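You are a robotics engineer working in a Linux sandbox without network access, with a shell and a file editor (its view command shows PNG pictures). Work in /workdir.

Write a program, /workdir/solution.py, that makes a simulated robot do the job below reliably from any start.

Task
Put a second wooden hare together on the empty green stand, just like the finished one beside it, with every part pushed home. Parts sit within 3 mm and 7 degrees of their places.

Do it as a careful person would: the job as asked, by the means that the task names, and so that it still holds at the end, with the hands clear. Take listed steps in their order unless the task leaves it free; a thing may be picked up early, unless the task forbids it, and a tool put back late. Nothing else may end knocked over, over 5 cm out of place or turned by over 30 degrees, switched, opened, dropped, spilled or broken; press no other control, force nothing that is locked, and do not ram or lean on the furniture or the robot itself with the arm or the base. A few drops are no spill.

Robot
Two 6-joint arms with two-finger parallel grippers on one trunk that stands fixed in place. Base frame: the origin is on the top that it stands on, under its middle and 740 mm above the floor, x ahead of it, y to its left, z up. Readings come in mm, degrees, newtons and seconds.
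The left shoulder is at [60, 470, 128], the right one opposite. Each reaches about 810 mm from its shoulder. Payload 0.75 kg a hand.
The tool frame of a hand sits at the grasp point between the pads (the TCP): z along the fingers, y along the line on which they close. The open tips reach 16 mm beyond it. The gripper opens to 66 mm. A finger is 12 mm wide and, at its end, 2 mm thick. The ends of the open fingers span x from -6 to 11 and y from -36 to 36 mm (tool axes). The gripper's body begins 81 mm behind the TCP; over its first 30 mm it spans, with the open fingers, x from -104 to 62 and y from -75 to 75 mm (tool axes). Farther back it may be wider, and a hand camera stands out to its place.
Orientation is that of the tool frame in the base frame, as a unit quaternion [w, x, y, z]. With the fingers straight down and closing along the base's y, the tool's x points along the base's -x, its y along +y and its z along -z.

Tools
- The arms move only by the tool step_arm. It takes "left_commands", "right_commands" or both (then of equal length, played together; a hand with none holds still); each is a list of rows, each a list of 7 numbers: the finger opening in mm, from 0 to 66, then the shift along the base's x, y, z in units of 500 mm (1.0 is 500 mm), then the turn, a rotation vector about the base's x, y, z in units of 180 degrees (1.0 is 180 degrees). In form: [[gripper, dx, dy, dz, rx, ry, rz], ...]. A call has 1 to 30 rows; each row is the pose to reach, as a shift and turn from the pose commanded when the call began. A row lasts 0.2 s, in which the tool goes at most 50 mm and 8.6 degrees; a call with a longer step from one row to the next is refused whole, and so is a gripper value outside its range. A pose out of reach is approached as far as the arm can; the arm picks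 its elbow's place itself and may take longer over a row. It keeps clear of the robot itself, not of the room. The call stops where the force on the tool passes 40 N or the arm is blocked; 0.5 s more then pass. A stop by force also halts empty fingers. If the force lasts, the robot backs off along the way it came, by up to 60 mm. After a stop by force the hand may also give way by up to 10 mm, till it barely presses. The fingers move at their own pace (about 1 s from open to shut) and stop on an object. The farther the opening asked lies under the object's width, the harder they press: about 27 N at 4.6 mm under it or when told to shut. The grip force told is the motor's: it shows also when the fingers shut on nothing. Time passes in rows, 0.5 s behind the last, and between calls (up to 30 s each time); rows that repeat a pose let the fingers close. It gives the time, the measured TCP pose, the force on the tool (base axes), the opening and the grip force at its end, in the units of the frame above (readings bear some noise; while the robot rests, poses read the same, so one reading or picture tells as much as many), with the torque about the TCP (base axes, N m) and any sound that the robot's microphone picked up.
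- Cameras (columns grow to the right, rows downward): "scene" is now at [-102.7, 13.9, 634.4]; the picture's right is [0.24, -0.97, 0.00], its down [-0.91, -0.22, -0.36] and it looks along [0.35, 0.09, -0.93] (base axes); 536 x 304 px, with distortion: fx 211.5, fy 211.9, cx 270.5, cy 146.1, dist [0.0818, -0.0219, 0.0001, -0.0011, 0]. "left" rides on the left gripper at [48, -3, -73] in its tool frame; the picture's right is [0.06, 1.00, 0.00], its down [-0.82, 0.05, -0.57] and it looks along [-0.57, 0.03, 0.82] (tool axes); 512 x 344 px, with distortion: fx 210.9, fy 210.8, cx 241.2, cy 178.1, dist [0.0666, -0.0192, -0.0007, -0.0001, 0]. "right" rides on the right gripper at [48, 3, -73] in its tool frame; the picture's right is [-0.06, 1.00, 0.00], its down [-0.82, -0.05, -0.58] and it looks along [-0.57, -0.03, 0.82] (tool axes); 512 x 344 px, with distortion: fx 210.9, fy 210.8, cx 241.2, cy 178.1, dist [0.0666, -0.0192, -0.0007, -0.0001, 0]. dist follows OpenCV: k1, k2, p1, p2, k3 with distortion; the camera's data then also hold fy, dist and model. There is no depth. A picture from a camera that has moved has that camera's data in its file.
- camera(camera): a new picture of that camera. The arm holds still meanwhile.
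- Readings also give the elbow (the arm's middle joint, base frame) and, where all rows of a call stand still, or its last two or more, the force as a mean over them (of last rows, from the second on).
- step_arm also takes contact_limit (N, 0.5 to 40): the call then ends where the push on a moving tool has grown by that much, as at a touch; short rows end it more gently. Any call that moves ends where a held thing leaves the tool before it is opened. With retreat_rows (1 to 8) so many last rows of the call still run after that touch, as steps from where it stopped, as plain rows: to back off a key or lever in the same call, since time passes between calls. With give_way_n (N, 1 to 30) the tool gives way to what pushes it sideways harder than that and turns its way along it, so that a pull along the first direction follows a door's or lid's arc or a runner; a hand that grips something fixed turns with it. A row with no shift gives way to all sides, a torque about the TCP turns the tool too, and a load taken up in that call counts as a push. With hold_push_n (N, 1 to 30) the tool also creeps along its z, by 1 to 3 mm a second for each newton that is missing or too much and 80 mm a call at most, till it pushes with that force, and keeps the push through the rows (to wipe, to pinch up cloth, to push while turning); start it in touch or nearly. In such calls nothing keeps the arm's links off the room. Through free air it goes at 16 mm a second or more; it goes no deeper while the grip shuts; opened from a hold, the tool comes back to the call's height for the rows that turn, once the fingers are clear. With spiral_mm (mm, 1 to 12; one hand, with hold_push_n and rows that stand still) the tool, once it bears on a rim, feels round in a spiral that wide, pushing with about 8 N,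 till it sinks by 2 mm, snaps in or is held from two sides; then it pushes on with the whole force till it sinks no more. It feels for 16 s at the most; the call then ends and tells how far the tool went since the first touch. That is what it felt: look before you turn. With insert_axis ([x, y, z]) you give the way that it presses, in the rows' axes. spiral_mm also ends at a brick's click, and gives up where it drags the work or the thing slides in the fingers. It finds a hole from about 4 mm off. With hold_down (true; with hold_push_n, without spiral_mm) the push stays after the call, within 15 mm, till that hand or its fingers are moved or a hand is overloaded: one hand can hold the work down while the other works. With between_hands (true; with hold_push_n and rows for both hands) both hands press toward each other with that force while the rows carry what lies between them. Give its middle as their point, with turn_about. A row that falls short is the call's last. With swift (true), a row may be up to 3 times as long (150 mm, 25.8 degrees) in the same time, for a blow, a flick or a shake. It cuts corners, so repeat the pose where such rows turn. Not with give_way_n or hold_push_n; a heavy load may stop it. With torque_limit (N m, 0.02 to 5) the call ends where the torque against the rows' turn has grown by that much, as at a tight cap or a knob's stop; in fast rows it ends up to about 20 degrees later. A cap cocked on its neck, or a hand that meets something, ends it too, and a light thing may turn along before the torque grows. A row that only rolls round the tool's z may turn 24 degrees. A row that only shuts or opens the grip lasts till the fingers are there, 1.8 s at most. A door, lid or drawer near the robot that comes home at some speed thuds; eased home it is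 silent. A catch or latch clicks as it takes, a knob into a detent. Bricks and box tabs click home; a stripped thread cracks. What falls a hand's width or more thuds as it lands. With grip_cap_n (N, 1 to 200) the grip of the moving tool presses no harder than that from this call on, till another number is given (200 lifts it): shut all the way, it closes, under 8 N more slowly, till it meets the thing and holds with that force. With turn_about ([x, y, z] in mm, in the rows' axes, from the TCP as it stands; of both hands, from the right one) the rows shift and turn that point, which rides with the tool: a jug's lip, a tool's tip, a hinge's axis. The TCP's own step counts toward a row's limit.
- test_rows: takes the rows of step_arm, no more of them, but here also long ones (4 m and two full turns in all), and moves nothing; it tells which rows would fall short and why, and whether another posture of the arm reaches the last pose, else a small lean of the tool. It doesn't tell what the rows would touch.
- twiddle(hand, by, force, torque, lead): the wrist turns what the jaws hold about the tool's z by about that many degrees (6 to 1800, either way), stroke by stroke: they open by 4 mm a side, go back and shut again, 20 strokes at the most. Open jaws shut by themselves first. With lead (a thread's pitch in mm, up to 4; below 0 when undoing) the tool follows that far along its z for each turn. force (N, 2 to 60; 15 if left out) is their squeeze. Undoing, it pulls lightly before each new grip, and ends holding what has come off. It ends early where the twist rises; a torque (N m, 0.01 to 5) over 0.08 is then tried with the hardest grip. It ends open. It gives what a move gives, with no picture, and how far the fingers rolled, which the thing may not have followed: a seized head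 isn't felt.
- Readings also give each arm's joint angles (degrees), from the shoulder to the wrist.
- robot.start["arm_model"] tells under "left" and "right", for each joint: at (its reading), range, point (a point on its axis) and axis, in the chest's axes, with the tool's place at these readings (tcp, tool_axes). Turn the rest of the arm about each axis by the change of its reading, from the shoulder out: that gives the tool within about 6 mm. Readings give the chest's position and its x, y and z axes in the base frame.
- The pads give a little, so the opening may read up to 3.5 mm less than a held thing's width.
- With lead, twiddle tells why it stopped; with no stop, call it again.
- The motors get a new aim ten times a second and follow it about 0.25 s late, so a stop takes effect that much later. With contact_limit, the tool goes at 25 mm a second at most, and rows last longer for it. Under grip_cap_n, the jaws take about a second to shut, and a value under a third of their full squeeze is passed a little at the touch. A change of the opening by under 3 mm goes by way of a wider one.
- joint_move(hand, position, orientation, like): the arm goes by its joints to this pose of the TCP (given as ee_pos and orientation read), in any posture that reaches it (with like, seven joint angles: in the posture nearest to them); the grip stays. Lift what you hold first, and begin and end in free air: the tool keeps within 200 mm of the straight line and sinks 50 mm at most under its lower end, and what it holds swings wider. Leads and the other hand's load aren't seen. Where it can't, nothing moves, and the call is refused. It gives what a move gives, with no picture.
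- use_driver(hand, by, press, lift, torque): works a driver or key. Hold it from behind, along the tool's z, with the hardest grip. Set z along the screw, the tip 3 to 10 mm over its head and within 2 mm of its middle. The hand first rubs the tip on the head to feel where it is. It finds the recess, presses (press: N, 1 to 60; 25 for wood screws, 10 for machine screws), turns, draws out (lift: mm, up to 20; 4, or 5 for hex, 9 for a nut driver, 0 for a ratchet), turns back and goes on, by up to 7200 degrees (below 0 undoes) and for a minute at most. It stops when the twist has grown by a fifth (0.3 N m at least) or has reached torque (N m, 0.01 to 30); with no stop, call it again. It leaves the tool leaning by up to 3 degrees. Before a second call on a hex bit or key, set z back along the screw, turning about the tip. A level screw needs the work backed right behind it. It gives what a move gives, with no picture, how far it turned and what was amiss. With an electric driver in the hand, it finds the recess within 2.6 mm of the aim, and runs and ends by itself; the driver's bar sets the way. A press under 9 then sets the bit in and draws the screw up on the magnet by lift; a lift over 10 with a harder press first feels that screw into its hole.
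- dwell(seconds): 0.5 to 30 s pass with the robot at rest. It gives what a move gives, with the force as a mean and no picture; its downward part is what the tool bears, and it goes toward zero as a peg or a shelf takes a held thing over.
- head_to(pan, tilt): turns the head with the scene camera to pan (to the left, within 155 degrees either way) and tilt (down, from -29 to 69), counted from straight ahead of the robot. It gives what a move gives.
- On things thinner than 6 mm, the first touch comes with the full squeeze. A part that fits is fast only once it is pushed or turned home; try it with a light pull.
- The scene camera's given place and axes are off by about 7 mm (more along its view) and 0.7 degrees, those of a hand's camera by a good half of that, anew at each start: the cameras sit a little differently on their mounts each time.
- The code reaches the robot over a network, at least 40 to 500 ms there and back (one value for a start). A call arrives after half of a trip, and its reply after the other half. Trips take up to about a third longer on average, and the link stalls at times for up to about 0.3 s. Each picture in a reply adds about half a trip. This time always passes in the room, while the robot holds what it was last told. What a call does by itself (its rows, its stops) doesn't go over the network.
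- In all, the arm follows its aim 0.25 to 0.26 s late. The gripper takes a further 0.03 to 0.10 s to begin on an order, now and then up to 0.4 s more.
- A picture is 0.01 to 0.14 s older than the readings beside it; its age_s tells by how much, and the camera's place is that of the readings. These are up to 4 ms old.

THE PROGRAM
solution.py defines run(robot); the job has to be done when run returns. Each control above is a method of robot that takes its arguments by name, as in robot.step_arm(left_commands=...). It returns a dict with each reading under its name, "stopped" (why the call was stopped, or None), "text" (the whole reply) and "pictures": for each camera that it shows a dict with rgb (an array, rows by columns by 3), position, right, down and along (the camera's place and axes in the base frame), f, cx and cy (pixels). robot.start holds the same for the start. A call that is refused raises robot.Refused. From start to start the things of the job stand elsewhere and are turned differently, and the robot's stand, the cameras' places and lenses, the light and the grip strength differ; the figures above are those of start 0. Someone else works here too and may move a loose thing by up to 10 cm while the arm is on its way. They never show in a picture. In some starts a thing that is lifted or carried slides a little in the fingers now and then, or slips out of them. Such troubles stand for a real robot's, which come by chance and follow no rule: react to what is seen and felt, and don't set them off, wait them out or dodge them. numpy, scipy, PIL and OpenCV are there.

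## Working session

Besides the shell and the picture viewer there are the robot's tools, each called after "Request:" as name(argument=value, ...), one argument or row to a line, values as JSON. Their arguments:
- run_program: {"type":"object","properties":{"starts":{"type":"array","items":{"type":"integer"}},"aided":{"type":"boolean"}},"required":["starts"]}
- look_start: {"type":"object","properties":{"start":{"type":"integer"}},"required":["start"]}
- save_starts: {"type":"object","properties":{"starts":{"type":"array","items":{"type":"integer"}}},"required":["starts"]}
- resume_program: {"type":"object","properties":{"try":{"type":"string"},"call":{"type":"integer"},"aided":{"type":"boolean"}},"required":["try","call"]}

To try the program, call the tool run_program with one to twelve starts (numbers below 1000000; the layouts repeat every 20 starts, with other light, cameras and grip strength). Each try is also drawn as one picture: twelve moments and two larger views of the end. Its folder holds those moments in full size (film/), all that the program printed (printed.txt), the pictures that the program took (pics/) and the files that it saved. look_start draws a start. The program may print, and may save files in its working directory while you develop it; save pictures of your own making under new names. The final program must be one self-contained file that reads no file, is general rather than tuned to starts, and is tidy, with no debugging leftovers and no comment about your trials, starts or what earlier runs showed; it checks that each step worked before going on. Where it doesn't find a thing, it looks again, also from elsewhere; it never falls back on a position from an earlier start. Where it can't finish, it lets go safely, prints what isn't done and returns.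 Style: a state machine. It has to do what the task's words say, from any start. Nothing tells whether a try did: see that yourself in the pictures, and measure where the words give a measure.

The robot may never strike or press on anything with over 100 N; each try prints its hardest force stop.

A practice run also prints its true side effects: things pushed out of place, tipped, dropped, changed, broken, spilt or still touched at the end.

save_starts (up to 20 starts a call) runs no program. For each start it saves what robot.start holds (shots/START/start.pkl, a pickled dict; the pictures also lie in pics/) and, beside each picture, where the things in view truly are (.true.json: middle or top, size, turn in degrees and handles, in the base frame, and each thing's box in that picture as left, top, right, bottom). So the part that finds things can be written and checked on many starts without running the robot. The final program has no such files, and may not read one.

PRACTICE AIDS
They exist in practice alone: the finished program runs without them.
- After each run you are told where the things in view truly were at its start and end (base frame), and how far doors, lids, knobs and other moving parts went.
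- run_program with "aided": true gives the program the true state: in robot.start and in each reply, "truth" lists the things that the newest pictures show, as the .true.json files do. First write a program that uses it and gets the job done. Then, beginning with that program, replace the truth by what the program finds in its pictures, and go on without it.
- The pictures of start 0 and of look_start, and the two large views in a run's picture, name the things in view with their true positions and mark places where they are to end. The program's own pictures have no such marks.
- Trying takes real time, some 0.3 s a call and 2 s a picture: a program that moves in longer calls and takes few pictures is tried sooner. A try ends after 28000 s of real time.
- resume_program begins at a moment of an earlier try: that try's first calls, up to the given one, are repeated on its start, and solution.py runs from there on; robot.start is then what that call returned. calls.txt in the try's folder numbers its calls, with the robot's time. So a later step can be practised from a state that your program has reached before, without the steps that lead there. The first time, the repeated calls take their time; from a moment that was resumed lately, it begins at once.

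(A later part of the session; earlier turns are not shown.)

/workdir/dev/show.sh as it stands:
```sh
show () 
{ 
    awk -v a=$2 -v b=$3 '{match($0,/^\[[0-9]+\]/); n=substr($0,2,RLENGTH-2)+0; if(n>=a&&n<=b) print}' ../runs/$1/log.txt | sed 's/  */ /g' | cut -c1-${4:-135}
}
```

```bash
cd /workdir/dev; . ./show.sh; show 026_start27 441 650 260 | grep -v 'held\|joint base' | awk '/ hare /{n++; if(n%2==0) next} {print}'
```

```text
[441] identify arm at [ 172. -172. 18.] [ 170.4 -178.2 36.9] h-13.4 t0.4 0.74/144 pic[148, 149] 2.0s
[441] inspect True
[441] -> arm [ 170.4 -178.2 36.9] h-13.4 t0.4 right w 17 open 35 cost 1.0 0.0 z [-0.11 -0.48 -0.87]
[441] == pick t=942 cpu=228 arm
[444] loose True [-1.02 0.81 0.61 -0.29 -0.04 -0.32] 0.56/71 pic[150]
[446] loose True [ 0.25 0.06 0.59 -0.05 0.07 -0.05] 0.52/81 pic[151]
[451] creep left -0.2 strain [-0.05 -0.2 -0.35] calls 5 F [0.2 1.5 1.8]
[452] grip 0.0 -> 16.2
[454] == carry t=965 cpu=230 arm
[454] -> (1, 0) False
[454] == approach t=965 cpu=230 arm
[458] watcher (array([162., 61., 64.]), 'own', array([ 3., -39., 90.])) 0.7s
[460] hare [ 1.04 0.93 1.52 -0.33 -0.53 -0.95] 0.55/436 pic[153] 0.2s
[460] sight out 35.76 aside [ 2.77 0. -8.15] turn [-0.45 -1.45 0.72]
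[460] == line_up t=979 cpu=232 arm
[463] hare [-1.08 -1.13 -1.92 -0.28 0.39 0.5 ] 0.58/497 pic[155] 0.1s
[463] sight out 25.27 aside [-0.47 0. 3.24] turn [-0.75 0.14 -0.27]
[463] == enter t=982 cpu=232 arm
[469] thread -6 123456:12.4/0.9/F3 123456:11.2/0.3/F4 123456:8.7/1.0/F4 123456:6.9/1.1/F4 456:8.6/0.7/F0 123456:5.9/0.8/F4 strain 0.1
[471] hare [ 0.91 -0.18 0.73 0.15 0.04 0.01] 0.57/500 pic[157] 0.2s
[471] sight out 17.62 aside [ 0.45 0. -1.07] turn [ 0.5 -0.74 -0.2 ]
[484] thread 4.5 346:4.4/0.7/F2 46:3.9/1.0/F-1 456:5.2/0.8/F0 45:4.9/0.9/F-2 56:4.9/0.6/F-3 5:5.0/0.5/F-1 123456:3.0/0.7/F3 456:0.6/1.2/F-2 3456:1.4/0.5/F-2 123456:0.2/2.3/F4 123456:-1.6/1.7/F6 123456:-3.4/1.3/F5 123456:-5.6/1.6/F6 strain 0.0
[486] hare [-0.55 4.86 -0.05 -0.25 0.23 -0.34] 0.54/544 pic[159] 0.2s
[486] sight out 11.87 aside [-0.1 0. -2.51] turn [-0.11 -0.21 0.06]
[488] thread 4.5 123456:-2.0/2.1/F5 123456:-4.0/2.0/F5 strain 0.0
[490] hare [ 0.27 3.3 0.68 -0.37 0.07 -0.38] 0.51/542 pic[161] 0.2s
[490] sight out 11.70 aside [-0.47 0. -2.87] turn [-0.11 -0.01 1.08]
[491] == line_up t=1009 cpu=234 arm
[494] hare [ 0.37 0.41 -1.25 0.35 -0.71 0.03] 0.57/485 pic[163] 0.1s
[494] sight out 26.22 aside [-1.52 0. 4.05] turn [0.57 0.02 1.05]
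[494] == enter t=1010 cpu=235 arm
[498] thread -6 123456:13.8/0.1/F4 123456:12.7/1.1/F4 123456:10.1/1.7/F5 123456:6.7/0.8/F4 strain 0.3
[500] hare [-0.22 -0.25 0.17 0.08 0.21 -0.02] 0.56/473 pic[165] 0.2s
[500] sight out 18.38 aside [ 0.82 0. -0.17] turn [ 2.94 0.22 -0.67]
[514] thread 4.5 456:5.5/0.6/F2 4:5.3/1.2/F1 45:5.2/1.5/F-1 46:6.7/1.2/F-1 46:6.0/0.3/F-2 456:5.7/1.2/F-1 46:6.1/0.2/F-3 5:6.3/0.3/F0 45:5.6/0.9/F-3 123456:5.3/0.9/F4 123456:3.8/2.4/F4 123456:0.5/2.7/F4 123456:-1.6/3.0/F6 123456:-4.0/3.1/F5 strain 0.0
[516] hare [ 0.28 3.07 0.67 -0.41 0.35 -0.25] 0.55/531 pic[167] 0.2s
[516] sight out 11.94 aside [-1.88 0. -2.21] turn [ 1.66 0.4 -2.2 ]
[518] thread 4.5 123456:-2.3/2.9/F5 123456:-4.4/3.1/F6 strain 0.0
[520] hare [ 0.05 3.76 0.28 -0.18 0.11 -1.04] 0.53/536 pic[169] 0.1s
[520] sight out 11.69 aside [-2.12 0. -2.92] turn [ 1.62 0.46 -1.08]
[521] == line_up t=1036 cpu=237 arm
[524] hare [ 0.11 0.22 -1.06 0.26 -0.6 0.36] 0.55/502 pic[171] 0.2s
[524] sight out 24.61 aside [-1.38 0. 5.13] turn [ 0.8 -3.58 -0.32]
[527] hare [ 0.16 -0.28 -0.23 -0.23 -0.13 -0.49] 0.55/455 pic[173] 0.1s
[527] sight out 26.98 aside [-0.08 0. -1.44] turn [ 0.62 -3.58 -0.09]
[527] == enter t=1039 cpu=238 arm
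[532] thread -6 123456:12.4/0.7/F4 123456:9.9/1.2/F4 123456:7.0/1.3/F3 46:7.2/0.5/F-1 123456:5.2/1.4/F3 strain 0.0
[534] hare [0.18 0.52 0.53 0.46 0.09 0.4 ] 0.56/525 pic[175] 0.2s
[534] sight out 17.27 aside [-1. 0. 0.14] turn [ 0.54 -3.08 1.11]
[549] thread 4.5 456:5.3/0.8/F0 456:4.4/1.2/F-3 346:5.8/2.4/F-3 2456:6.4/1.2/F-2 456:4.7/1.2/F0 356:6.8/1.5/F-3 146:6.9/1.3/F0 456:6.2/0.8/F-0 56:7.1/0.5/F1 123456:3.2/2.2/F4 123456:2.3/0.7/F4 123456:0.2/1.2/F5 123456:-1.8/1.8/F6 123456:-3.3/2.0/F5 123456:-5.5
[551] hare [-0.55 4.46 0.66 -0.45 0.51 -0.66] 0.53/563 pic[177] 0.1s
[551] sight out 11.68 aside [-1.59 0. -0.99] turn [-1.03 -3.42 0.65]
[553] thread 4.5 123456:-2.1/1.7/F5 123456:-4.8/1.6/F5 strain 0.0
[555] hare [-0.17 4.03 0.53 -0.35 0.08 -0.39] 0.51/565 pic[179] 0.2s
[555] sight out 11.74 aside [-1.77 0. -1.29] turn [-1.54 -3.2 0.94]
[556] == line_up t=1067 cpu=241 arm
[559] hare [ 0.77 0.31 -1.54 0.42 -0.54 -0.13] 0.54/466 pic[181] 0.1s
[559] sight out 26.78 aside [-0.44 0. 2.49] turn [0.58 3.82 0.43]
[559] == enter t=1069 cpu=241 arm
[562] thread -6 123456:12.3/0.4/F-1 123456:10.3/0.5/F4 123456:6.6/1.6/F4 strain 0.0
[564] hare [-0.4 0.15 0.05 0.39 0.05 0.36] 0.56/532 pic[183] 0.2s
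[564] sight out 18.19 aside [-1.36 0. 0.79] turn [ 0.28 3.32 -0.39]
[579] thread 4.5 456:5.7/1.1/F-1 456:8.1/1.0/F-0 123456:4.7/1.0/F4 456:4.3/1.0/F-4 456:6.2/1.1/F-2 46:6.9/1.0/F-1 45:5.2/1.0/F-3 45:4.7/1.6/F-3 46:6.2/1.0/F-4 456:5.3/0.1/F-2 123456:4.3/0.5/F4 123456:2.5/1.0/F5 123456:0.1/1.8/F4 123456:-0.7/2.1/F5 123456:-3.7/
[581] hare [ 0.41 2.81 0.48 -0.3 0.22 -0.43] 0.52/560 pic[185] 0.2s
[581] sight out 11.88 aside [-1.5 0. -1.55] turn [-0.17 3.07 -0.38]
[583] thread 4.5 123456:-2.4/2.4/F5 123456:-4.6/2.4/F5 strain 0.1
[585] hare [ 0.01 3.88 0.22 -0.27 0.12 -0.51] 0.50/563 pic[187] 0.2s
[585] sight out 11.57 aside [-1.86 0. -2.21] turn [0.15 2.95 0.74]
[586] == line_up t=1094 cpu=244 arm
[589] hare [ 0.02 0.21 -0.83 0.01 -0.38 0.05] 0.57/458 pic[189] 0.1s
[589] sight out 26.86 aside [-1.43 0. 2.19] turn [ 0.31 0.62 -0.5 ]
[589] == enter t=1096 cpu=244 arm
[592] thread -6 123456:14.0/1.4/F4 123456:13.1/0.7/F3 123456:11.8/0.6/F4 strain 3.6
[594] hare [-0.03 0.7 0.32 0.32 -0.02 0.12] 0.58/457 pic[191] 0.1s
[594] sight out 23.98 aside [ 0.16 0. -0.37] turn [ 1.25 0.32 -0.22]
[594] thread 4.5 strain 3.6
[596] hare [-0.1 -0.06 -0.13 0.11 0.04 0.13] 0.58/472 pic[193] 0.1s
[596] sight out 23.77 aside [ 0.1 0. -0.1] turn [ 1.37 0.43 -0.11]
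[612] thread 4.5 123456:9.3/0.9/F5 123456:6.1/0.4/F5 123456:5.4/1.1/F4 456:6.0/1.1/F2 456:4.9/0.7/F1 35:5.0/0.4/F-2 123456:4.0/1.7/F4 3456:2.6/1.6/F3 246:2.9/1.4/F0 456:3.2/0.7/F1 46:3.7/0.3/F-0 123456:2.9/1.7/F4 456:1.2/0.4/F1 123456:-1.6/0.9/F7 123456:-3.5/0
[614] hare [ 0.57 4.03 0.7 0.22 0.17 -1.36] 0.57/555 pic[195] 0.1s
[614] sight out 10.68 aside [ 0.2 0. -0.4] turn [ 2.12 -0.38 0.42]
[615] == line_up t=1119 cpu=246 arm
[618] hare [ 0.04 -0.05 -1.03 -0.15 -0.18 0.14] 0.59/461 pic[197] 0.1s
[618] sight out 26.67 aside [-1.9 0. -0.28] turn [-0.33 0.43 -0.87]
[618] == enter t=1120 cpu=246 arm
[622] thread -6 123456:12.2/1.7/F5 123456:10.1/1.3/F5 123456:7.9/2.0/F5 123456:4.9/1.4/F4 strain 0.0
[624] hare [ 0.07 0.23 0.44 0.2 0.13 -0.01] 0.57/518 pic[199] 0.1s
[624] sight out 17.03 aside [-0.74 0. 1.23] turn [-0.2 -0.19 0.81]
[638] thread 4.5 146:6.0/1.2/F-2 456:6.8/0.8/F2 456:5.5/1.0/F2 46:4.9/0.9/F0 456:5.0/0.5/F-1 56:6.3/0.7/F0 456:6.3/0.7/F1 456:6.6/0.5/F0 123456:4.1/1.0/F5 356:3.0/1.5/F3 123456:0.5/0.4/F4 123456:-1.6/0.7/F5 123456:-2.3/1.4/F8 123456:-6.2/0.6/F4 strain 0.5
[640] hare [ 1.41 0.69 0.92 0.06 -0.05 1.2 ] 0.55/616 pic[201] 0.1s
[640] sight out 6.45 aside [ 0.34 0. -0.19] turn [ 1.13 -0.03 -1.44]
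[640] == push_home t=1140 cpu=247 arm
[644] creep left 0.4 strain [ 0.07 1.48 -0.01] calls 4 F [ -2.7 -10.3 3.5]
[646] hare [ 0.63 0.77 -0.11 0.03 0. 0.57] 0.58/666 pic[203] 0.1s
[646] sight out -0.02 aside [ 0.23 0. -0.32] turn [-0.5 1.05 -1.36]
[648] grip 23.2 -> 23.2
[649] == check t=1150 cpu=248 arm
```

```bash
cd /workdir/dev; python sm.py 020 019 | grep ' arm A' | cut -c1-170; cat x6.py state.py rs.py | cut -c1-220
```

```text
 [342] arm A 7.9(0.6) J0.40/0.73
 [412] arm A 7.3(0.5) J0.22/0.55
 [282] arm A 11.6(1.3)x 7.8(0.5) J0.39/0.70
 [280] arm A 7.8(0.2) J0.09/0.59
 [466] arm A 8.1(0.8) J0.35/0.38
 [442] arm A 11.7(1.9)x 8.9(0.9) J0.73/0.69
 [553] arm A 8.7(0.9) J0.59/0.59
 [618] arm A 8.3(0.2) J0.30/0.70
 [674] arm A 9.4(0.5) J0.38/0.52
 [339] arm A 7.6(0.3) J0.28/0.54
 [387] arm A 8.1(0.6) J0.07/0.62
 [263] arm A 9.1(0.3) J0.49/0.58
 [312] arm A 8.2(0.6) J1.74/0.59
 [276] arm A 10.1(0.5)x 8.5(0.4) J0.24/0.47
 [329] arm A 10.0(0.8)x 8.6(0.5) J0.41/0.73
 [303] arm A 10.0(0.3)x 9.0(0.6) J0.61/0.61
 [373] arm A 9.8(0.7)x 8.8(1.1) J1.39/0.69
 [354] arm A 10.6(0.3)x 8.9(1.2) J0.23/0.73
 [422] arm A 7.2(1.1) J0.74/0.59
def run(robot):
    job=restore(robot); arm,kind=job.arm,job.part.kind; rng=np.random.default_rng(1); res=[]
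    try:
        job.sight()
        for trial in range(10):
            job.probes=iter(PROBES); n=NCALL[0]; job.setbacks=[0]
            s=job.line_up()
            if s!=job.enter: print('no line up'); break
            s=job.enter(); ok=s==job.push_home
            res.append(f"{'Y' if ok else 'n'}{NCALL[0]-n}")
            if ok:
                arm.relax(); out,_=job.sight(); way=job.course(0)[1]
                arm.creep(shift(*-(kind.travel+7-out)*way)@arm.hand,-way,stride=4,push=9)
            job.offset=shift(*rng.normal(0,2,2)); arm.glide(job.aim(kind.travel+20),8); job.sight()
        print(res,job.room.stand[:2,3],heading(job.room.stand))
    except Exception: log(traceback.format_exc()); print('EXC',traceback.format_exc()[-300:])
    finally:
        for d in SAVED: d['tint']=job.room.arms[d['side']=='right'].tint
        dump(job.room)
import base64,zlib
STATES=pickle.loads(zlib.decompress(base64.b64decode(b'eJztWnlYU8faBwTrgraKS+ujNi5FVIwJISwqzLGoR0AQRBBZhACBEEMCIRFQtCgqLqkVTa1Lv7qgVoQqdUFrrROt660L1VrLFRXirUKqgApqXcp3ljlJIAvYz/s8/eM7f8Aw7zsz7zrzzvzIs//8krsN9S1UuwQF2RI/V

def restore(robot):
    t=robot.start.get('time') or robot.dwell(seconds=.5)['time']; S=STATES[min(STATES,key=lambda k:abs(k-t))]; spy=Spy(robot); SPY.append(spy)
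    spy.start=dict(S['start']); spy.start['pictures']={s:dict(rgb=np.zeros((8,8,3),np.uint8),f=1,cx=1,cy=1,right=T[:3,0],down=T[:3,1],along=T[:3,2],position=T[:3,3]) for s,T in S['nominal'].items()}
    job=Job(spy); room=job.room; K={k.name:k for k in KINDS}
    for a,l in zip(room.arms,S['loose']):
        a.offsets,a.mount,a.camera_to_hand=S['cal'][a.side]; a.tint=S['tint'][a.side]; a.looseness[1:3]=l; a.read(S['reply'])
    room.stand,room.board,room.model=S['stand'],S['board'],S['model']; room.set_fitted([(K[k],n) for k,n in S['fitted']])
    arm=job.arm=room.arms[S['side']=='right']; job.watcher=room.other(arm); arm.grip=0
    part=job.part=arm.load=Part(K[S['kind']],arm.hand@S['in_hand'],np.eye(6),False,S['in_hand'],S['width']); room.loose.append(part)
    job.target=min(((n,s) for n in room.free_seats(part.kind) for s in spins(part.kind.turns)),key=lambda t:norm(difference(room.stand@part.kind.seats[t[0]]@t[1],part.pose)))
    job.offset=np.eye(4); job.calibrated=True
    return job
"""python rs.py RUN:CALL ... -> state.py (to be built in before the experiment)"""
from ov import *
import re,base64,zlib
S={}
for arg in sys.argv[1:]:
    run,call=arg.split(':'); call=int(call); D=load(run); log=open(f'/workdir/runs/{run}/log.txt').read()
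    start=dict(D['start']); start.pop('truth',None)
    r=[x for x in D['moves'] if x[0]<=call][-1][2]
    loose=[[float(v) for v in m.split(',')] for m in re.findall(r'array\(\[(.*?)\]\)',re.search(r' loose (\[array.*)',log)[1])]
    F=[f for f in D['fits'] if f['call']<=call and f['pose'] is not None]
    hare=[f for f in F if f['tag']=='hare'][-1]; held=[f for f in F if f['tag']=='held'][-1]; pic=D['pics'][held['pics'][-1]]
    nominal={s:D['pics'][i]['pose'] for i,s in enumerate(('left','right'))}
    S[round(r['time'])]=dict(start=start,reply=r,cal=D['cal'],loose=loose,tint={s:[d for d in D['pics'][5:] if d['side']==s][0]['tint'] for s in ('left','right')},nominal=nominal,
        stand=hare['pose'],fitted=hare['name'] if isinstance(hare['name'],tuple) else (),board=D['board'],model=D['model'],kind=held['name'],in_hand=inverse(pic['hand'])@held['pose'],side=pic['side'],width=pic['opening']
    print(arg,r['time'],hare['name'],held['name'],pic['side'])
open('state.py','w').write('import base64,zlib\nSTATES=pickle.loads(zlib.decompress(base64.b64decode('+repr(base64.b64encode(zlib.compress(pickle.dumps(S))))+')))\n'+'''
def restore(robot):
    t=robot.start.get('time') or robot.dwell(seconds=.5)['time']; S=STATES[min(STATES,key=lambda k:abs(k-t))]; spy=Spy(robot); SPY.append(spy)
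    spy.start=dict(S['start']); spy.start['pictures']={s:dict(rgb=np.zeros((8,8,3),np.uint8),f=1,cx=1,cy=1,right=T[:3,0],down=T[:3,1],along=T[:3,2],position=T[:3,3]) for s,T in S['nominal'].items()}
    job=Job(spy); room=job.room; K={k.name:k for k in KINDS}
    for a,l in zip(room.arms,S['loose']):
        a.offsets,a.mount,a.camera_to_hand=S['cal'][a.side]; a.tint=S['tint'][a.side]; a.looseness[1:3]=l; a.read(S['reply'])
    room.stand,room.board,room.model=S['stand'],S['board'],S['model']; room.set_fitted([(K[k],n) for k,n in S['fitted']])
    arm=job.arm=room.arms[S['side']=='right']; job.watcher=room.other(arm); arm.grip=0
    part=job.part=arm.load=Part(K[S['kind']],arm.hand@S['in_hand'],np.eye(6),False,S['in_hand'],S['width']); room.loose.append(part)
    job.target=min(((n,s) for n in room.free_seats(part.kind) for s in spins(part.kind.turns)),key=lambda t:norm(difference(room.stand@part.kind.seats[t[0]]@t[1],part.pose)))
    job.offset=np.eye(4); job.calibrated=True
    return job
''')
```

```bash
cd /workdir; wc -l src/*; ls dev runs
```

```text
    85 src/a_geometry.py
   139 src/b_shapes.py
   225 src/c_parts.py
   350 src/d_vision.py
   316 src/e_arm.py
   165 src/f_room.py
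   158 src/g_planner.py
   396 src/h_finder.py
   366 src/i_job.py
  2200 total
dev:
a.log
an10.py
an11.py
an3.pkl
an3.py
an3b.py
an4.py
an5.py
an6.pkl
an6.py
an7.py
an8.py
an9.py
ba1.pkl
ba1.py
ba2.py
base.py
bias.py
bl1.py
bl2.py
bl3.py
bl4.py
build.py
col1.py
det1.py
e1.py
e2.py
e3.py
e4.py
e5.py
e6.py
e7.py
ed.py
eg1.py
eg2.py
eg3.pkl
eg3.py
eg4.py
fake.py
fit_finger.py
fit_hare.py
fit_parts.py
fit_stand.py
fs1.py
fs2.py
fz.py
hooks.py
id1.pkl
id1.py
idp1.py
jm1.py
jm2.py
jm3.py
lag1.py
lag2.py
lag3.py
lag4.py
lag5.pkl
lag5.py
lag6.py
lag7.py
lag8.py
lg.sh
lib.py
mlp.npy
models0.py
mont.py
mv.py
ov.py
pa.log
pa.npy
paint.npy
par0.pkl
par1.pkl
pb.log
pb.npy
pl1.py
pl2.py
pl2b.py
pl3.py
pl4.py
pl5.py
pl6.py
pl7.py
plot.py
post.py
pt1.py
pt2.py
pt3.py
pt4.py
pt5.py
rr.py
rs.py
sc1.py
sf.py
sf_all.py
sf_board.py
sf_body.py
sf_hare.py
show.py
show.sh
show2.py
sim.py
sl1.py
sm.py
sp1.py
src_016
src_019
src_020
src_026
st1.py
st2.py
st3.py
st4.py
st5.py
st6.py
state.py
t1.py
t2.py
t3.py
t4.py
t5.py
t6.py
trk.py
tw1.py
tw2.py
vis0.py
wall1.py
x1.py
x2.py
x3.py
x4.py
x5.py
x6.py
zm.py

runs:
002_start1
003_start0
004_start0
005_start0
006_start0
006_start12
006_start2
006_start8
007_start8
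008_start0
008_start12
008_start2
009_start14
009_start17
009_start7
009_start9
010_start14
010_start17
010_start19
010_start2
010_start7
010_start9
011_start21
011_start22
011_start23
011_start24
012_start25
012_start26
014_start40
014_start44
014_start50
014_start58
015_start61
015_start63
015_start65
015_start66
015_start68
015_start76
016_start14
016_start15
016_start7
016_start9
017_start14
017_start15
017_start7
017_start9
018_start27
018_start29
018_start34
018_start35
018_start37
018_start39
019_start27
019_start29
019_start34
019_start35
019_start37
019_start39
020_start20
020_start21
020_start23
020_start25
020_start26
020_start28
020_start30
020_start32
020_start36
020_start38
021_start23
022_start38
023_start38
024_start38
025_start38
026_start20
026_start23
026_start25
026_start26
026_start27
026_start28
026_start32
026_start35
026_start38
026_start7
fake_start1
fake_start15
fake_start7
fake_start8
fake_start9
```

```bash
cd /workdir; cat src/e_arm.py
```

```text
# ---------------------------------------------------------------- arms

UPPER_ARM, FOREARM, HAND = np.array([59.55, 0, 300]), 300.0, 199.7
JOINT_RANGE = np.array([[-40, 125], [-55, 70], [2, 178], [-175, 175], [12, 126], [-175, 175]], float)
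TOOL_TO_HAND = shift(2.9, 0, 16.5)
MAX_OPENING = 66.0


class Blocked(Exception):
    """A move did not get where it was meant to."""


class Arm:
    """One arm: its kinematics, its calibration, and moves that make up for the play of its joints."""

    def __init__(self, robot, side):
        self.robot, self.side = robot, side
        self.sign = 1.0 if side == "right" else -1.0
        self.shoulder = np.add(robot.start["chest position"], robot.start["arm_model"][side]["point"][1])
        self.offsets = np.zeros(6)
        self.lag, self.looseness = np.zeros(6), np.ones(6)
        self.strain = np.zeros(3)
        self.grip = MAX_OPENING
        self.read(robot.start)
        self.nominal_mount = inverse(self.tool(self.joints)) @ Picture(robot.start["pictures"][side]).pose
        self.mount = self.nominal_mount
        self.camera_to_hand = inverse(self.mount) @ TOOL_TO_HAND
        self.rest = self.joints_for(shift(330, -430 * self.sign, 270) @ DOWN)
        self.tint = BOARD_TINT
        self.load = None

    def read(self, reply):
        w, x, y, z = reply[self.side + "_orientation"]
        tool = frame(Rotation.from_quat([x, y, z, w]).as_matrix(), reply[self.side + "_ee_pos"])
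        told = np.delete(reply[self.side + "_joint angles"], 2)
        joints = self.solve(tool)
        self.joints = joints if np.all(np.abs(joints - told) < 2) else told
        self.opening = reply[self.side + "_gripper_width"]
        self.force = np.array(reply.get(self.side + "_mean force", reply[self.side + "_force"]))
        self.reply = reply

    def links(self, joints):
        """Elbow, wrist and tool frame at these joint angles."""
        waist = shift(*self.shoulder) @ turn(Z, self.sign * joints[0])
        elbow = waist @ turn(Y, joints[1]) @ shift(*UPPER_ARM) @ turn(Y, joints[2] - 90)
        wrist = elbow @ shift(FOREARM) @ turn(X, self.sign * joints[3]) @ turn(Y, joints[4])
        return elbow, wrist, wrist @ turn(X, self.sign * joints[5]) @ shift(HAND) @ turn(Y, 90)

    def tool(self, joints):
        return self.links(joints)[2]

    def solve(self, tool):
        """Joint angles for a tool frame; nan where it is out of reach."""
        wrist = tool[:3, 3] - HAND * tool[:3, 2] - self.shoulder
        upper = norm(UPPER_ARM)
        cosine = (wrist @ wrist - upper ** 2 - FOREARM ** 2) / (2 * upper * FOREARM)
        if abs(cosine) > 1:
            return np.full(6, np.nan)
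        bend = np.arccos(cosine)
        lean = np.arctan2(norm(wrist[:2]), wrist[2]) - np.arctan2(FOREARM * np.sin(bend), upper + FOREARM * cosine)
        crank = np.arctan2(UPPER_ARM[0], UPPER_ARM[2])
        waist, shoulder, elbow = np.degrees([np.arctan2(wrist[1], wrist[0]), lean - crank, bend + crank])
        m = (turn(Z, waist) @ turn(Y, shoulder + elbow - 90)).T[:3, :3] @ (tool @ turn(Y, -90))[:3, :3]
        roll, pitch, spin = np.degrees([np.arctan2(m[1, 0], -m[2, 0]), np.arccos(np.clip(m[0, 0], -1, 1)),
                                        np.arctan2(m[0, 1], m[0, 2])])
        return np.array([self.sign * waist, shoulder, elbow, self.sign * roll, pitch, self.sign * spin])

    def camera_at(self, joints):
        return self.tool(joints + self.offsets) @ self.mount

    def hand_at(self, joints):
        return self.camera_at(joints) @ self.camera_to_hand

    @property
    def hand(self):
        return self.hand_at(self.joints)

    def joints_for(self, hand):
        return self.solve(hand @ inverse(self.mount @ self.camera_to_hand)) - self.offsets

    def slack(self, joints):
        """Degrees to the nearest joint limit; negative where the posture is out of reach."""
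        if np.isnan(joints).any():
            return -1.0
        stretched = joints[2] - 25
        return min(np.min(joints - JOINT_RANGE[:, 0]), np.min(JOINT_RANGE[:, 1] - joints), stretched)

    def levers(self, joints):
        """How far the upper arm and the forearm reach out."""
        shoulder, elbow = np.radians(np.cumsum(joints[1:3]))
        return UPPER_ARM @ [np.cos(shoulder), 0, np.sin(shoulder)], FOREARM * np.sin(elbow)

    def sag(self, joints):
        """By how much each joint sinks from its command under the arm's weight."""
        upper, fore = self.levers(joints)
        return np.array([0, 0.0031 * upper + 0.0017 * fore, 0.0015 * fore, 0, 0, 0])

    def play(self, joints):
        """By how much each joint trails its command; the shoulder's grows with its load."""
        return self.looseness * [0.12, np.clip(0.1 + 0.0016 * sum(self.levers(joints)), 0.4, 0.95), 0.4, 0.2, 0.22, 0.15]

    def gauge(self):
        """Measures the play of the shoulder and the elbow by rocking them to and fro."""
        swing, lost = np.array([0, -2.8, 2.2, 0, 0, 0]), []
        for sign in (1, -1, 1, -1, 1):
            before = self.joints
            step = difference(self.tool(before + sign * swing), self.tool(before))
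            self.call([step / 2, step, step])
            lost.append(np.abs(swing) - np.abs(self.joints - before))
        self.looseness[1:3] *= 0.92 * (np.mean(lost[1:], 0) / 2 / self.play(self.joints))[1:3].clip(0.4, 1.4)
        self.lag = np.where(swing, np.sign(swing) * self.play(self.joints), self.lag)

    def call(self, rows, **options):
        rows = [[float(self.grip), *map(float, np.r_[row[:3] / 500, row[3:] / 180])] for row in rows]
        try:
            reply = self.robot.step_arm(**{self.side + "_commands": rows}, **options)
        except self.robot.Refused as refusal:
            raise Blocked(str(refusal)) from refusal
        self.read(reply)
        if self.load and self.opening < 0.6 * self.load.width:
            raise Blocked(f"the {self.load.kind.name} slipped out of the fingers")
        return reply

    def follow(self, path, pace=45.0, settle=0, ease=False):
        """Runs through a list of joint angles, pace mm a row at most, and stays at the last for some rows.

        With ease, joints that stay are left in the middle of their play, where they stay put best.
        """
        aims = [self.joints + self.lag - self.sag(self.joints)]
        self.lag = self.lag * (not ease)
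        for last, joints in zip([self.joints, *path], path):
            self.lag = np.where(np.abs(joints - last) > 0.03, np.sign(joints - last) * self.play(joints), self.lag)
            aims.append(joints + self.lag - self.sag(joints))
        rows = []
        for last, aim in zip(aims, aims[1:]):
            count = 1
            while True:
                poses = [self.tool(last + (aim - last) * k / count) for k in range(count + 1)]
                steps = np.array([difference(b, a) for a, b in zip(poses, poses[1:])])
                excess = max(norm(steps[:, :3]).max() / pace, norm(steps[:, 3:]).max() / 8.2)
                if excess <= 1:
                    break
                count = max(count + 1, int(count * excess))
            rows += poses[1:]
        origin, rows = self.tool(aims[0]), rows + rows[-1:] * settle
        while rows:
            now, rows = rows[:21], rows[21:]
            stopped = self.call([difference(row, origin) for row in now])["stopped"]
            if stopped:
                self.lag = np.zeros(6)
                raise Blocked(stopped)
            origin = now[-1]

    def line(self, hand, step=8.0):
        """Joint angles along the straight line from here to a pose of the hand."""
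        start = self.hand
        change = difference(hand, start)
        count = int(max(norm(change[:3]) / step, norm(change[3:]) / 6)) + 1
        path = [self.joints_for(nudge(start, change * (k + 1) / count)) for k in range(count)]
        if np.isnan(path).any():
            raise Blocked("out of reach")
        return path

    def glide(self, hand, pace=15.0):
        self.strain = np.zeros(3)
        self.follow(self.line(hand, min(pace, 8)), pace, 1)

    def effect(self, point):
        """How a degree of each joint shifts a point of the hand and turns the hand."""
        return np.array([difference(self.hand_at(self.joints + 0.1 * e), self.hand, point) / 0.1 for e in np.eye(6)]).T

    def correction(self, miss, point, spread):
        """The joint step that best makes up for a small miss of a point of the hand.

        Every joint that moves adds some scatter, and one that turns back through its play adds more,
        so only those are moved that are worth it.
        """
        error, effect = miss / spread, self.effect(point) / spread[:, None]
        options, backlash = [], 0.05 + 0.25 * self.play(self.joints)
        for moved in map(np.array, product((True, False), repeat=6)):
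            columns, step = effect[:, moved], np.zeros(6)
            step[moved] = np.linalg.solve(columns.T @ columns + 0.02 * np.eye(moved.sum()), columns.T @ error)
            scatter = moved * np.where(step * self.lag >= 0, 0.05, backlash)
            options.append((np.sum((error - effect @ step) ** 2) + np.sum((effect * scatter) ** 2), step))
        return min(options, key=itemgetter(0))[1]

    def stroke(self, way, point):
        """The joint step that takes a point of the hand 1 mm along a way: of the shoulder alone, if that will do."""
        effect = self.effect(point)
        if abs(unit(effect[:3, 1]) @ way) > 0.93:
            return np.eye(6)[1] / (effect[:3, 1] @ way)
        return np.linalg.solve(effect, np.r_[way, 0, 0, 0])

    def thread(self, hand, way, point, depth, push):
        """Feeds a point of the hand to a depth through a mouth, at which it is when the hand has this pose.

        The stroke waits near the mouth, and on its rim, while the other joints take aim.
        """
        def remaining():
            return difference(hand, self.hand, point)[:3] @ way

        spread = np.r_[0.25 + 0.9 * np.abs(way), 1.5 - 0.8 * np.abs(way)]
        behind, left, patience = self.strain @ way, remaining(), 9
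        for _ in range(30):
            stroke, held_up = self.stroke(way, point), behind > 1.5 and -1.5 < left < 1.5
            miss = difference(hand, self.hand_at(self.joints + max(left, 0) * stroke), point)
            miss[:3] -= (miss[:3] @ way) * way
            aim = self.correction(miss, point, spread) * (np.abs(miss / spread).max() > 1.6 and (left > 0.3 or held_up))
            if left < 0.8 - depth:
                break
            if aim.any() and left < 7 and patience > 0:
                step, patience = 0, patience - (2 if held_up else 1)
            elif behind > (push if self.force @ way < -3.5 else push + 4):
                break
            else:
                step, aim = 2.2, aim * (left >= 7)
            self.follow([self.joints + aim + step * stroke], ease=True)
            done, left = left - remaining(), remaining()
            behind = behind / 3 if done > max(0.6 * step, 0.8) else behind + (step - done) * (step > 0)
        self.strain = behind * way

    def creep(self, hand, way, point=(0, 0, 0), stride=2.0, push=3.5, spread=0.4):
        """Inches along a way toward a pose of the hand, keeping a point of it on that line.

        A hand that is held up only pushes straight on, till it is push mm behind its orders. Returns the distance left.
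        """
        def remaining():
            return difference(hand, self.hand, point)[:3] @ way

        spread = np.r_[spread + 0.3 * np.abs(way), 0.8, 0.8, 0.8]
        behind, left = 0.0, remaining()
        for _ in range(int(max(left, 0) / stride + push) + 7):
            bearing = self.force @ way < -3.5
            if left < 0.7 or behind > (push if bearing else push + 4):
                break
            step = min(left, stride)
            goal = shift(*step * way) @ self.hand if behind > 1 else shift(*(step - left) * way) @ hand
            self.follow([self.joints + self.correction(difference(goal, self.hand, point), point, spread)])
            done, left = left - remaining(), remaining()
            behind = behind + step - done if done < 0.6 * step else behind / 3
        self.strain = self.strain + behind * way
        return left

    def relax(self):
        """Takes back the orders that the hand could not follow, so that it stops pressing."""
        strain, self.strain = self.strain, np.zeros(3)
        if norm(strain) > 1:
            self.call([np.r_[-strain, 0, 0, 0]])
        height = self.hand[2, 3]
        for _ in range(6):
            if self.force[2] > 4.5 and self.hand[2, 3] < height + 0.6:
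                self.call([np.r_[2.5 * Z, 0, 0, 0]])

        self.grip = float(np.clip(opening, 0, MAX_OPENING))
        self.call([np.zeros(6)])

    def shapes(self, joints=None, opening=None):
        """The hand, the forearm and what the hand holds, as they would be at these joint angles."""
        joints = self.joints if joints is None else joints
        elbow, _, tool = self.links(joints + self.offsets)
        hand = tool @ self.mount @ self.camera_to_hand
        held = [(self.load.kind.shape, hand @ self.load.in_hand)] if self.load else []
        return hand_shapes(hand, self.opening if opening is None else opening) + [(FOREARM_SHAPE, elbow)] + held

    def look(self):
        picture = Picture(self.robot.camera(camera=self.side)["pictures"][self.side], self.tint)
        picture.arm, picture.joints, picture.opening = self, self.joints, self.opening
        return self.place(picture)

    def place(self, picture):
        """Gives one of this arm's pictures its pose according to the calibration."""
        picture.pose = self.camera_at(picture.joints)
        picture.riders = hand_shapes(self.camera_to_hand, picture.opening)[:2]
        return picture

    def viewpoint(self, target, azimuth, elevation, distance, squint=27):
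        """The pose of the hand whose camera sees a point so many degrees off the fingers' direction."""
        hand = turn(Z, azimuth) @ turn(Y, elevation + squint - 90) @ DOWN
        eye = target - distance * (turn(Z, azimuth) @ turn(Y, elevation))[:3, 0]
        return shift(*(eye - (hand @ inverse(self.camera_to_hand))[:3, 3])) @ hand

    def find_fingers(self, pictures):
        """Measures how the camera sits on the hand, from the open fingers in its pictures."""
        view = copy.copy(pictures[0])
        view.pose, view.riders = np.eye(4), []
        view.image = np.mean([picture.image for picture in pictures], 0)
        view.paints = np.broadcast_to(np.uint8(255 / (1 + (view.image.mean(2) / 105) ** 6)), view.paints.shape)
        ends, roots = fingers(round(view.opening, 1))
        pose = inverse(self.nominal_mount) @ TOOL_TO_HAND
        pose = shortlist([view], ends, [shift(z=depth) @ pose for depth in range(-20, 21, 2)], grid(16, 1.5), 1)[0]
        for reaches in ((8, 6, 4), (4, 3, 2, 2)):
            pose = fit([view], ends, pose, stiffness((4, 4, 4, 0.2, 0.2, 0.2)), [(roots, pose)], reaches).pose
        self.camera_to_hand = pose
        self.mount = TOOL_TO_HAND @ inverse(pose)


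def calibrate(arms, sightings, stand):
    """Finds joint offsets and camera mounts under which all sightings show the stand in one place.

    A sighting is an arm, its joint angles, the stand's pose in its camera, and a weighting matrix.
    """
    seats = [TOOL_TO_HAND @ inverse(arm.camera_to_hand) for arm in arms]
    spread = np.r_[np.tile([1, 1, 1, 2.5, 1.5, 2, 1.5, 1.5, 1.5, 0.4, 0.4, 0.4], len(arms)), 10, 10, 3]

    def misfit(values):
        for arm, seat, own in zip(arms, seats, values[:-3].reshape(-1, 12)):
            arm.offsets, arm.mount = own[:6], nudge(seat, own[6:], inverse(seat)[:3, 3])
        pose = nudge(stand, np.r_[values[-3:-1], 0, 0, 0, values[-1]])
        errors = [weight @ difference(arm.camera_at(joints) @ seen, pose, STAND.middle)
                  for arm, joints, seen, weight in sightings]
        return np.concatenate([*errors, values / spread])

    values = least_squares(misfit, np.zeros(len(spread)), loss="soft_l1", xtol=1e-4).x
    misfit(values)
    return nudge(stand, np.r_[values[-3:-1], 0, 0, 0, values[-1]])
```

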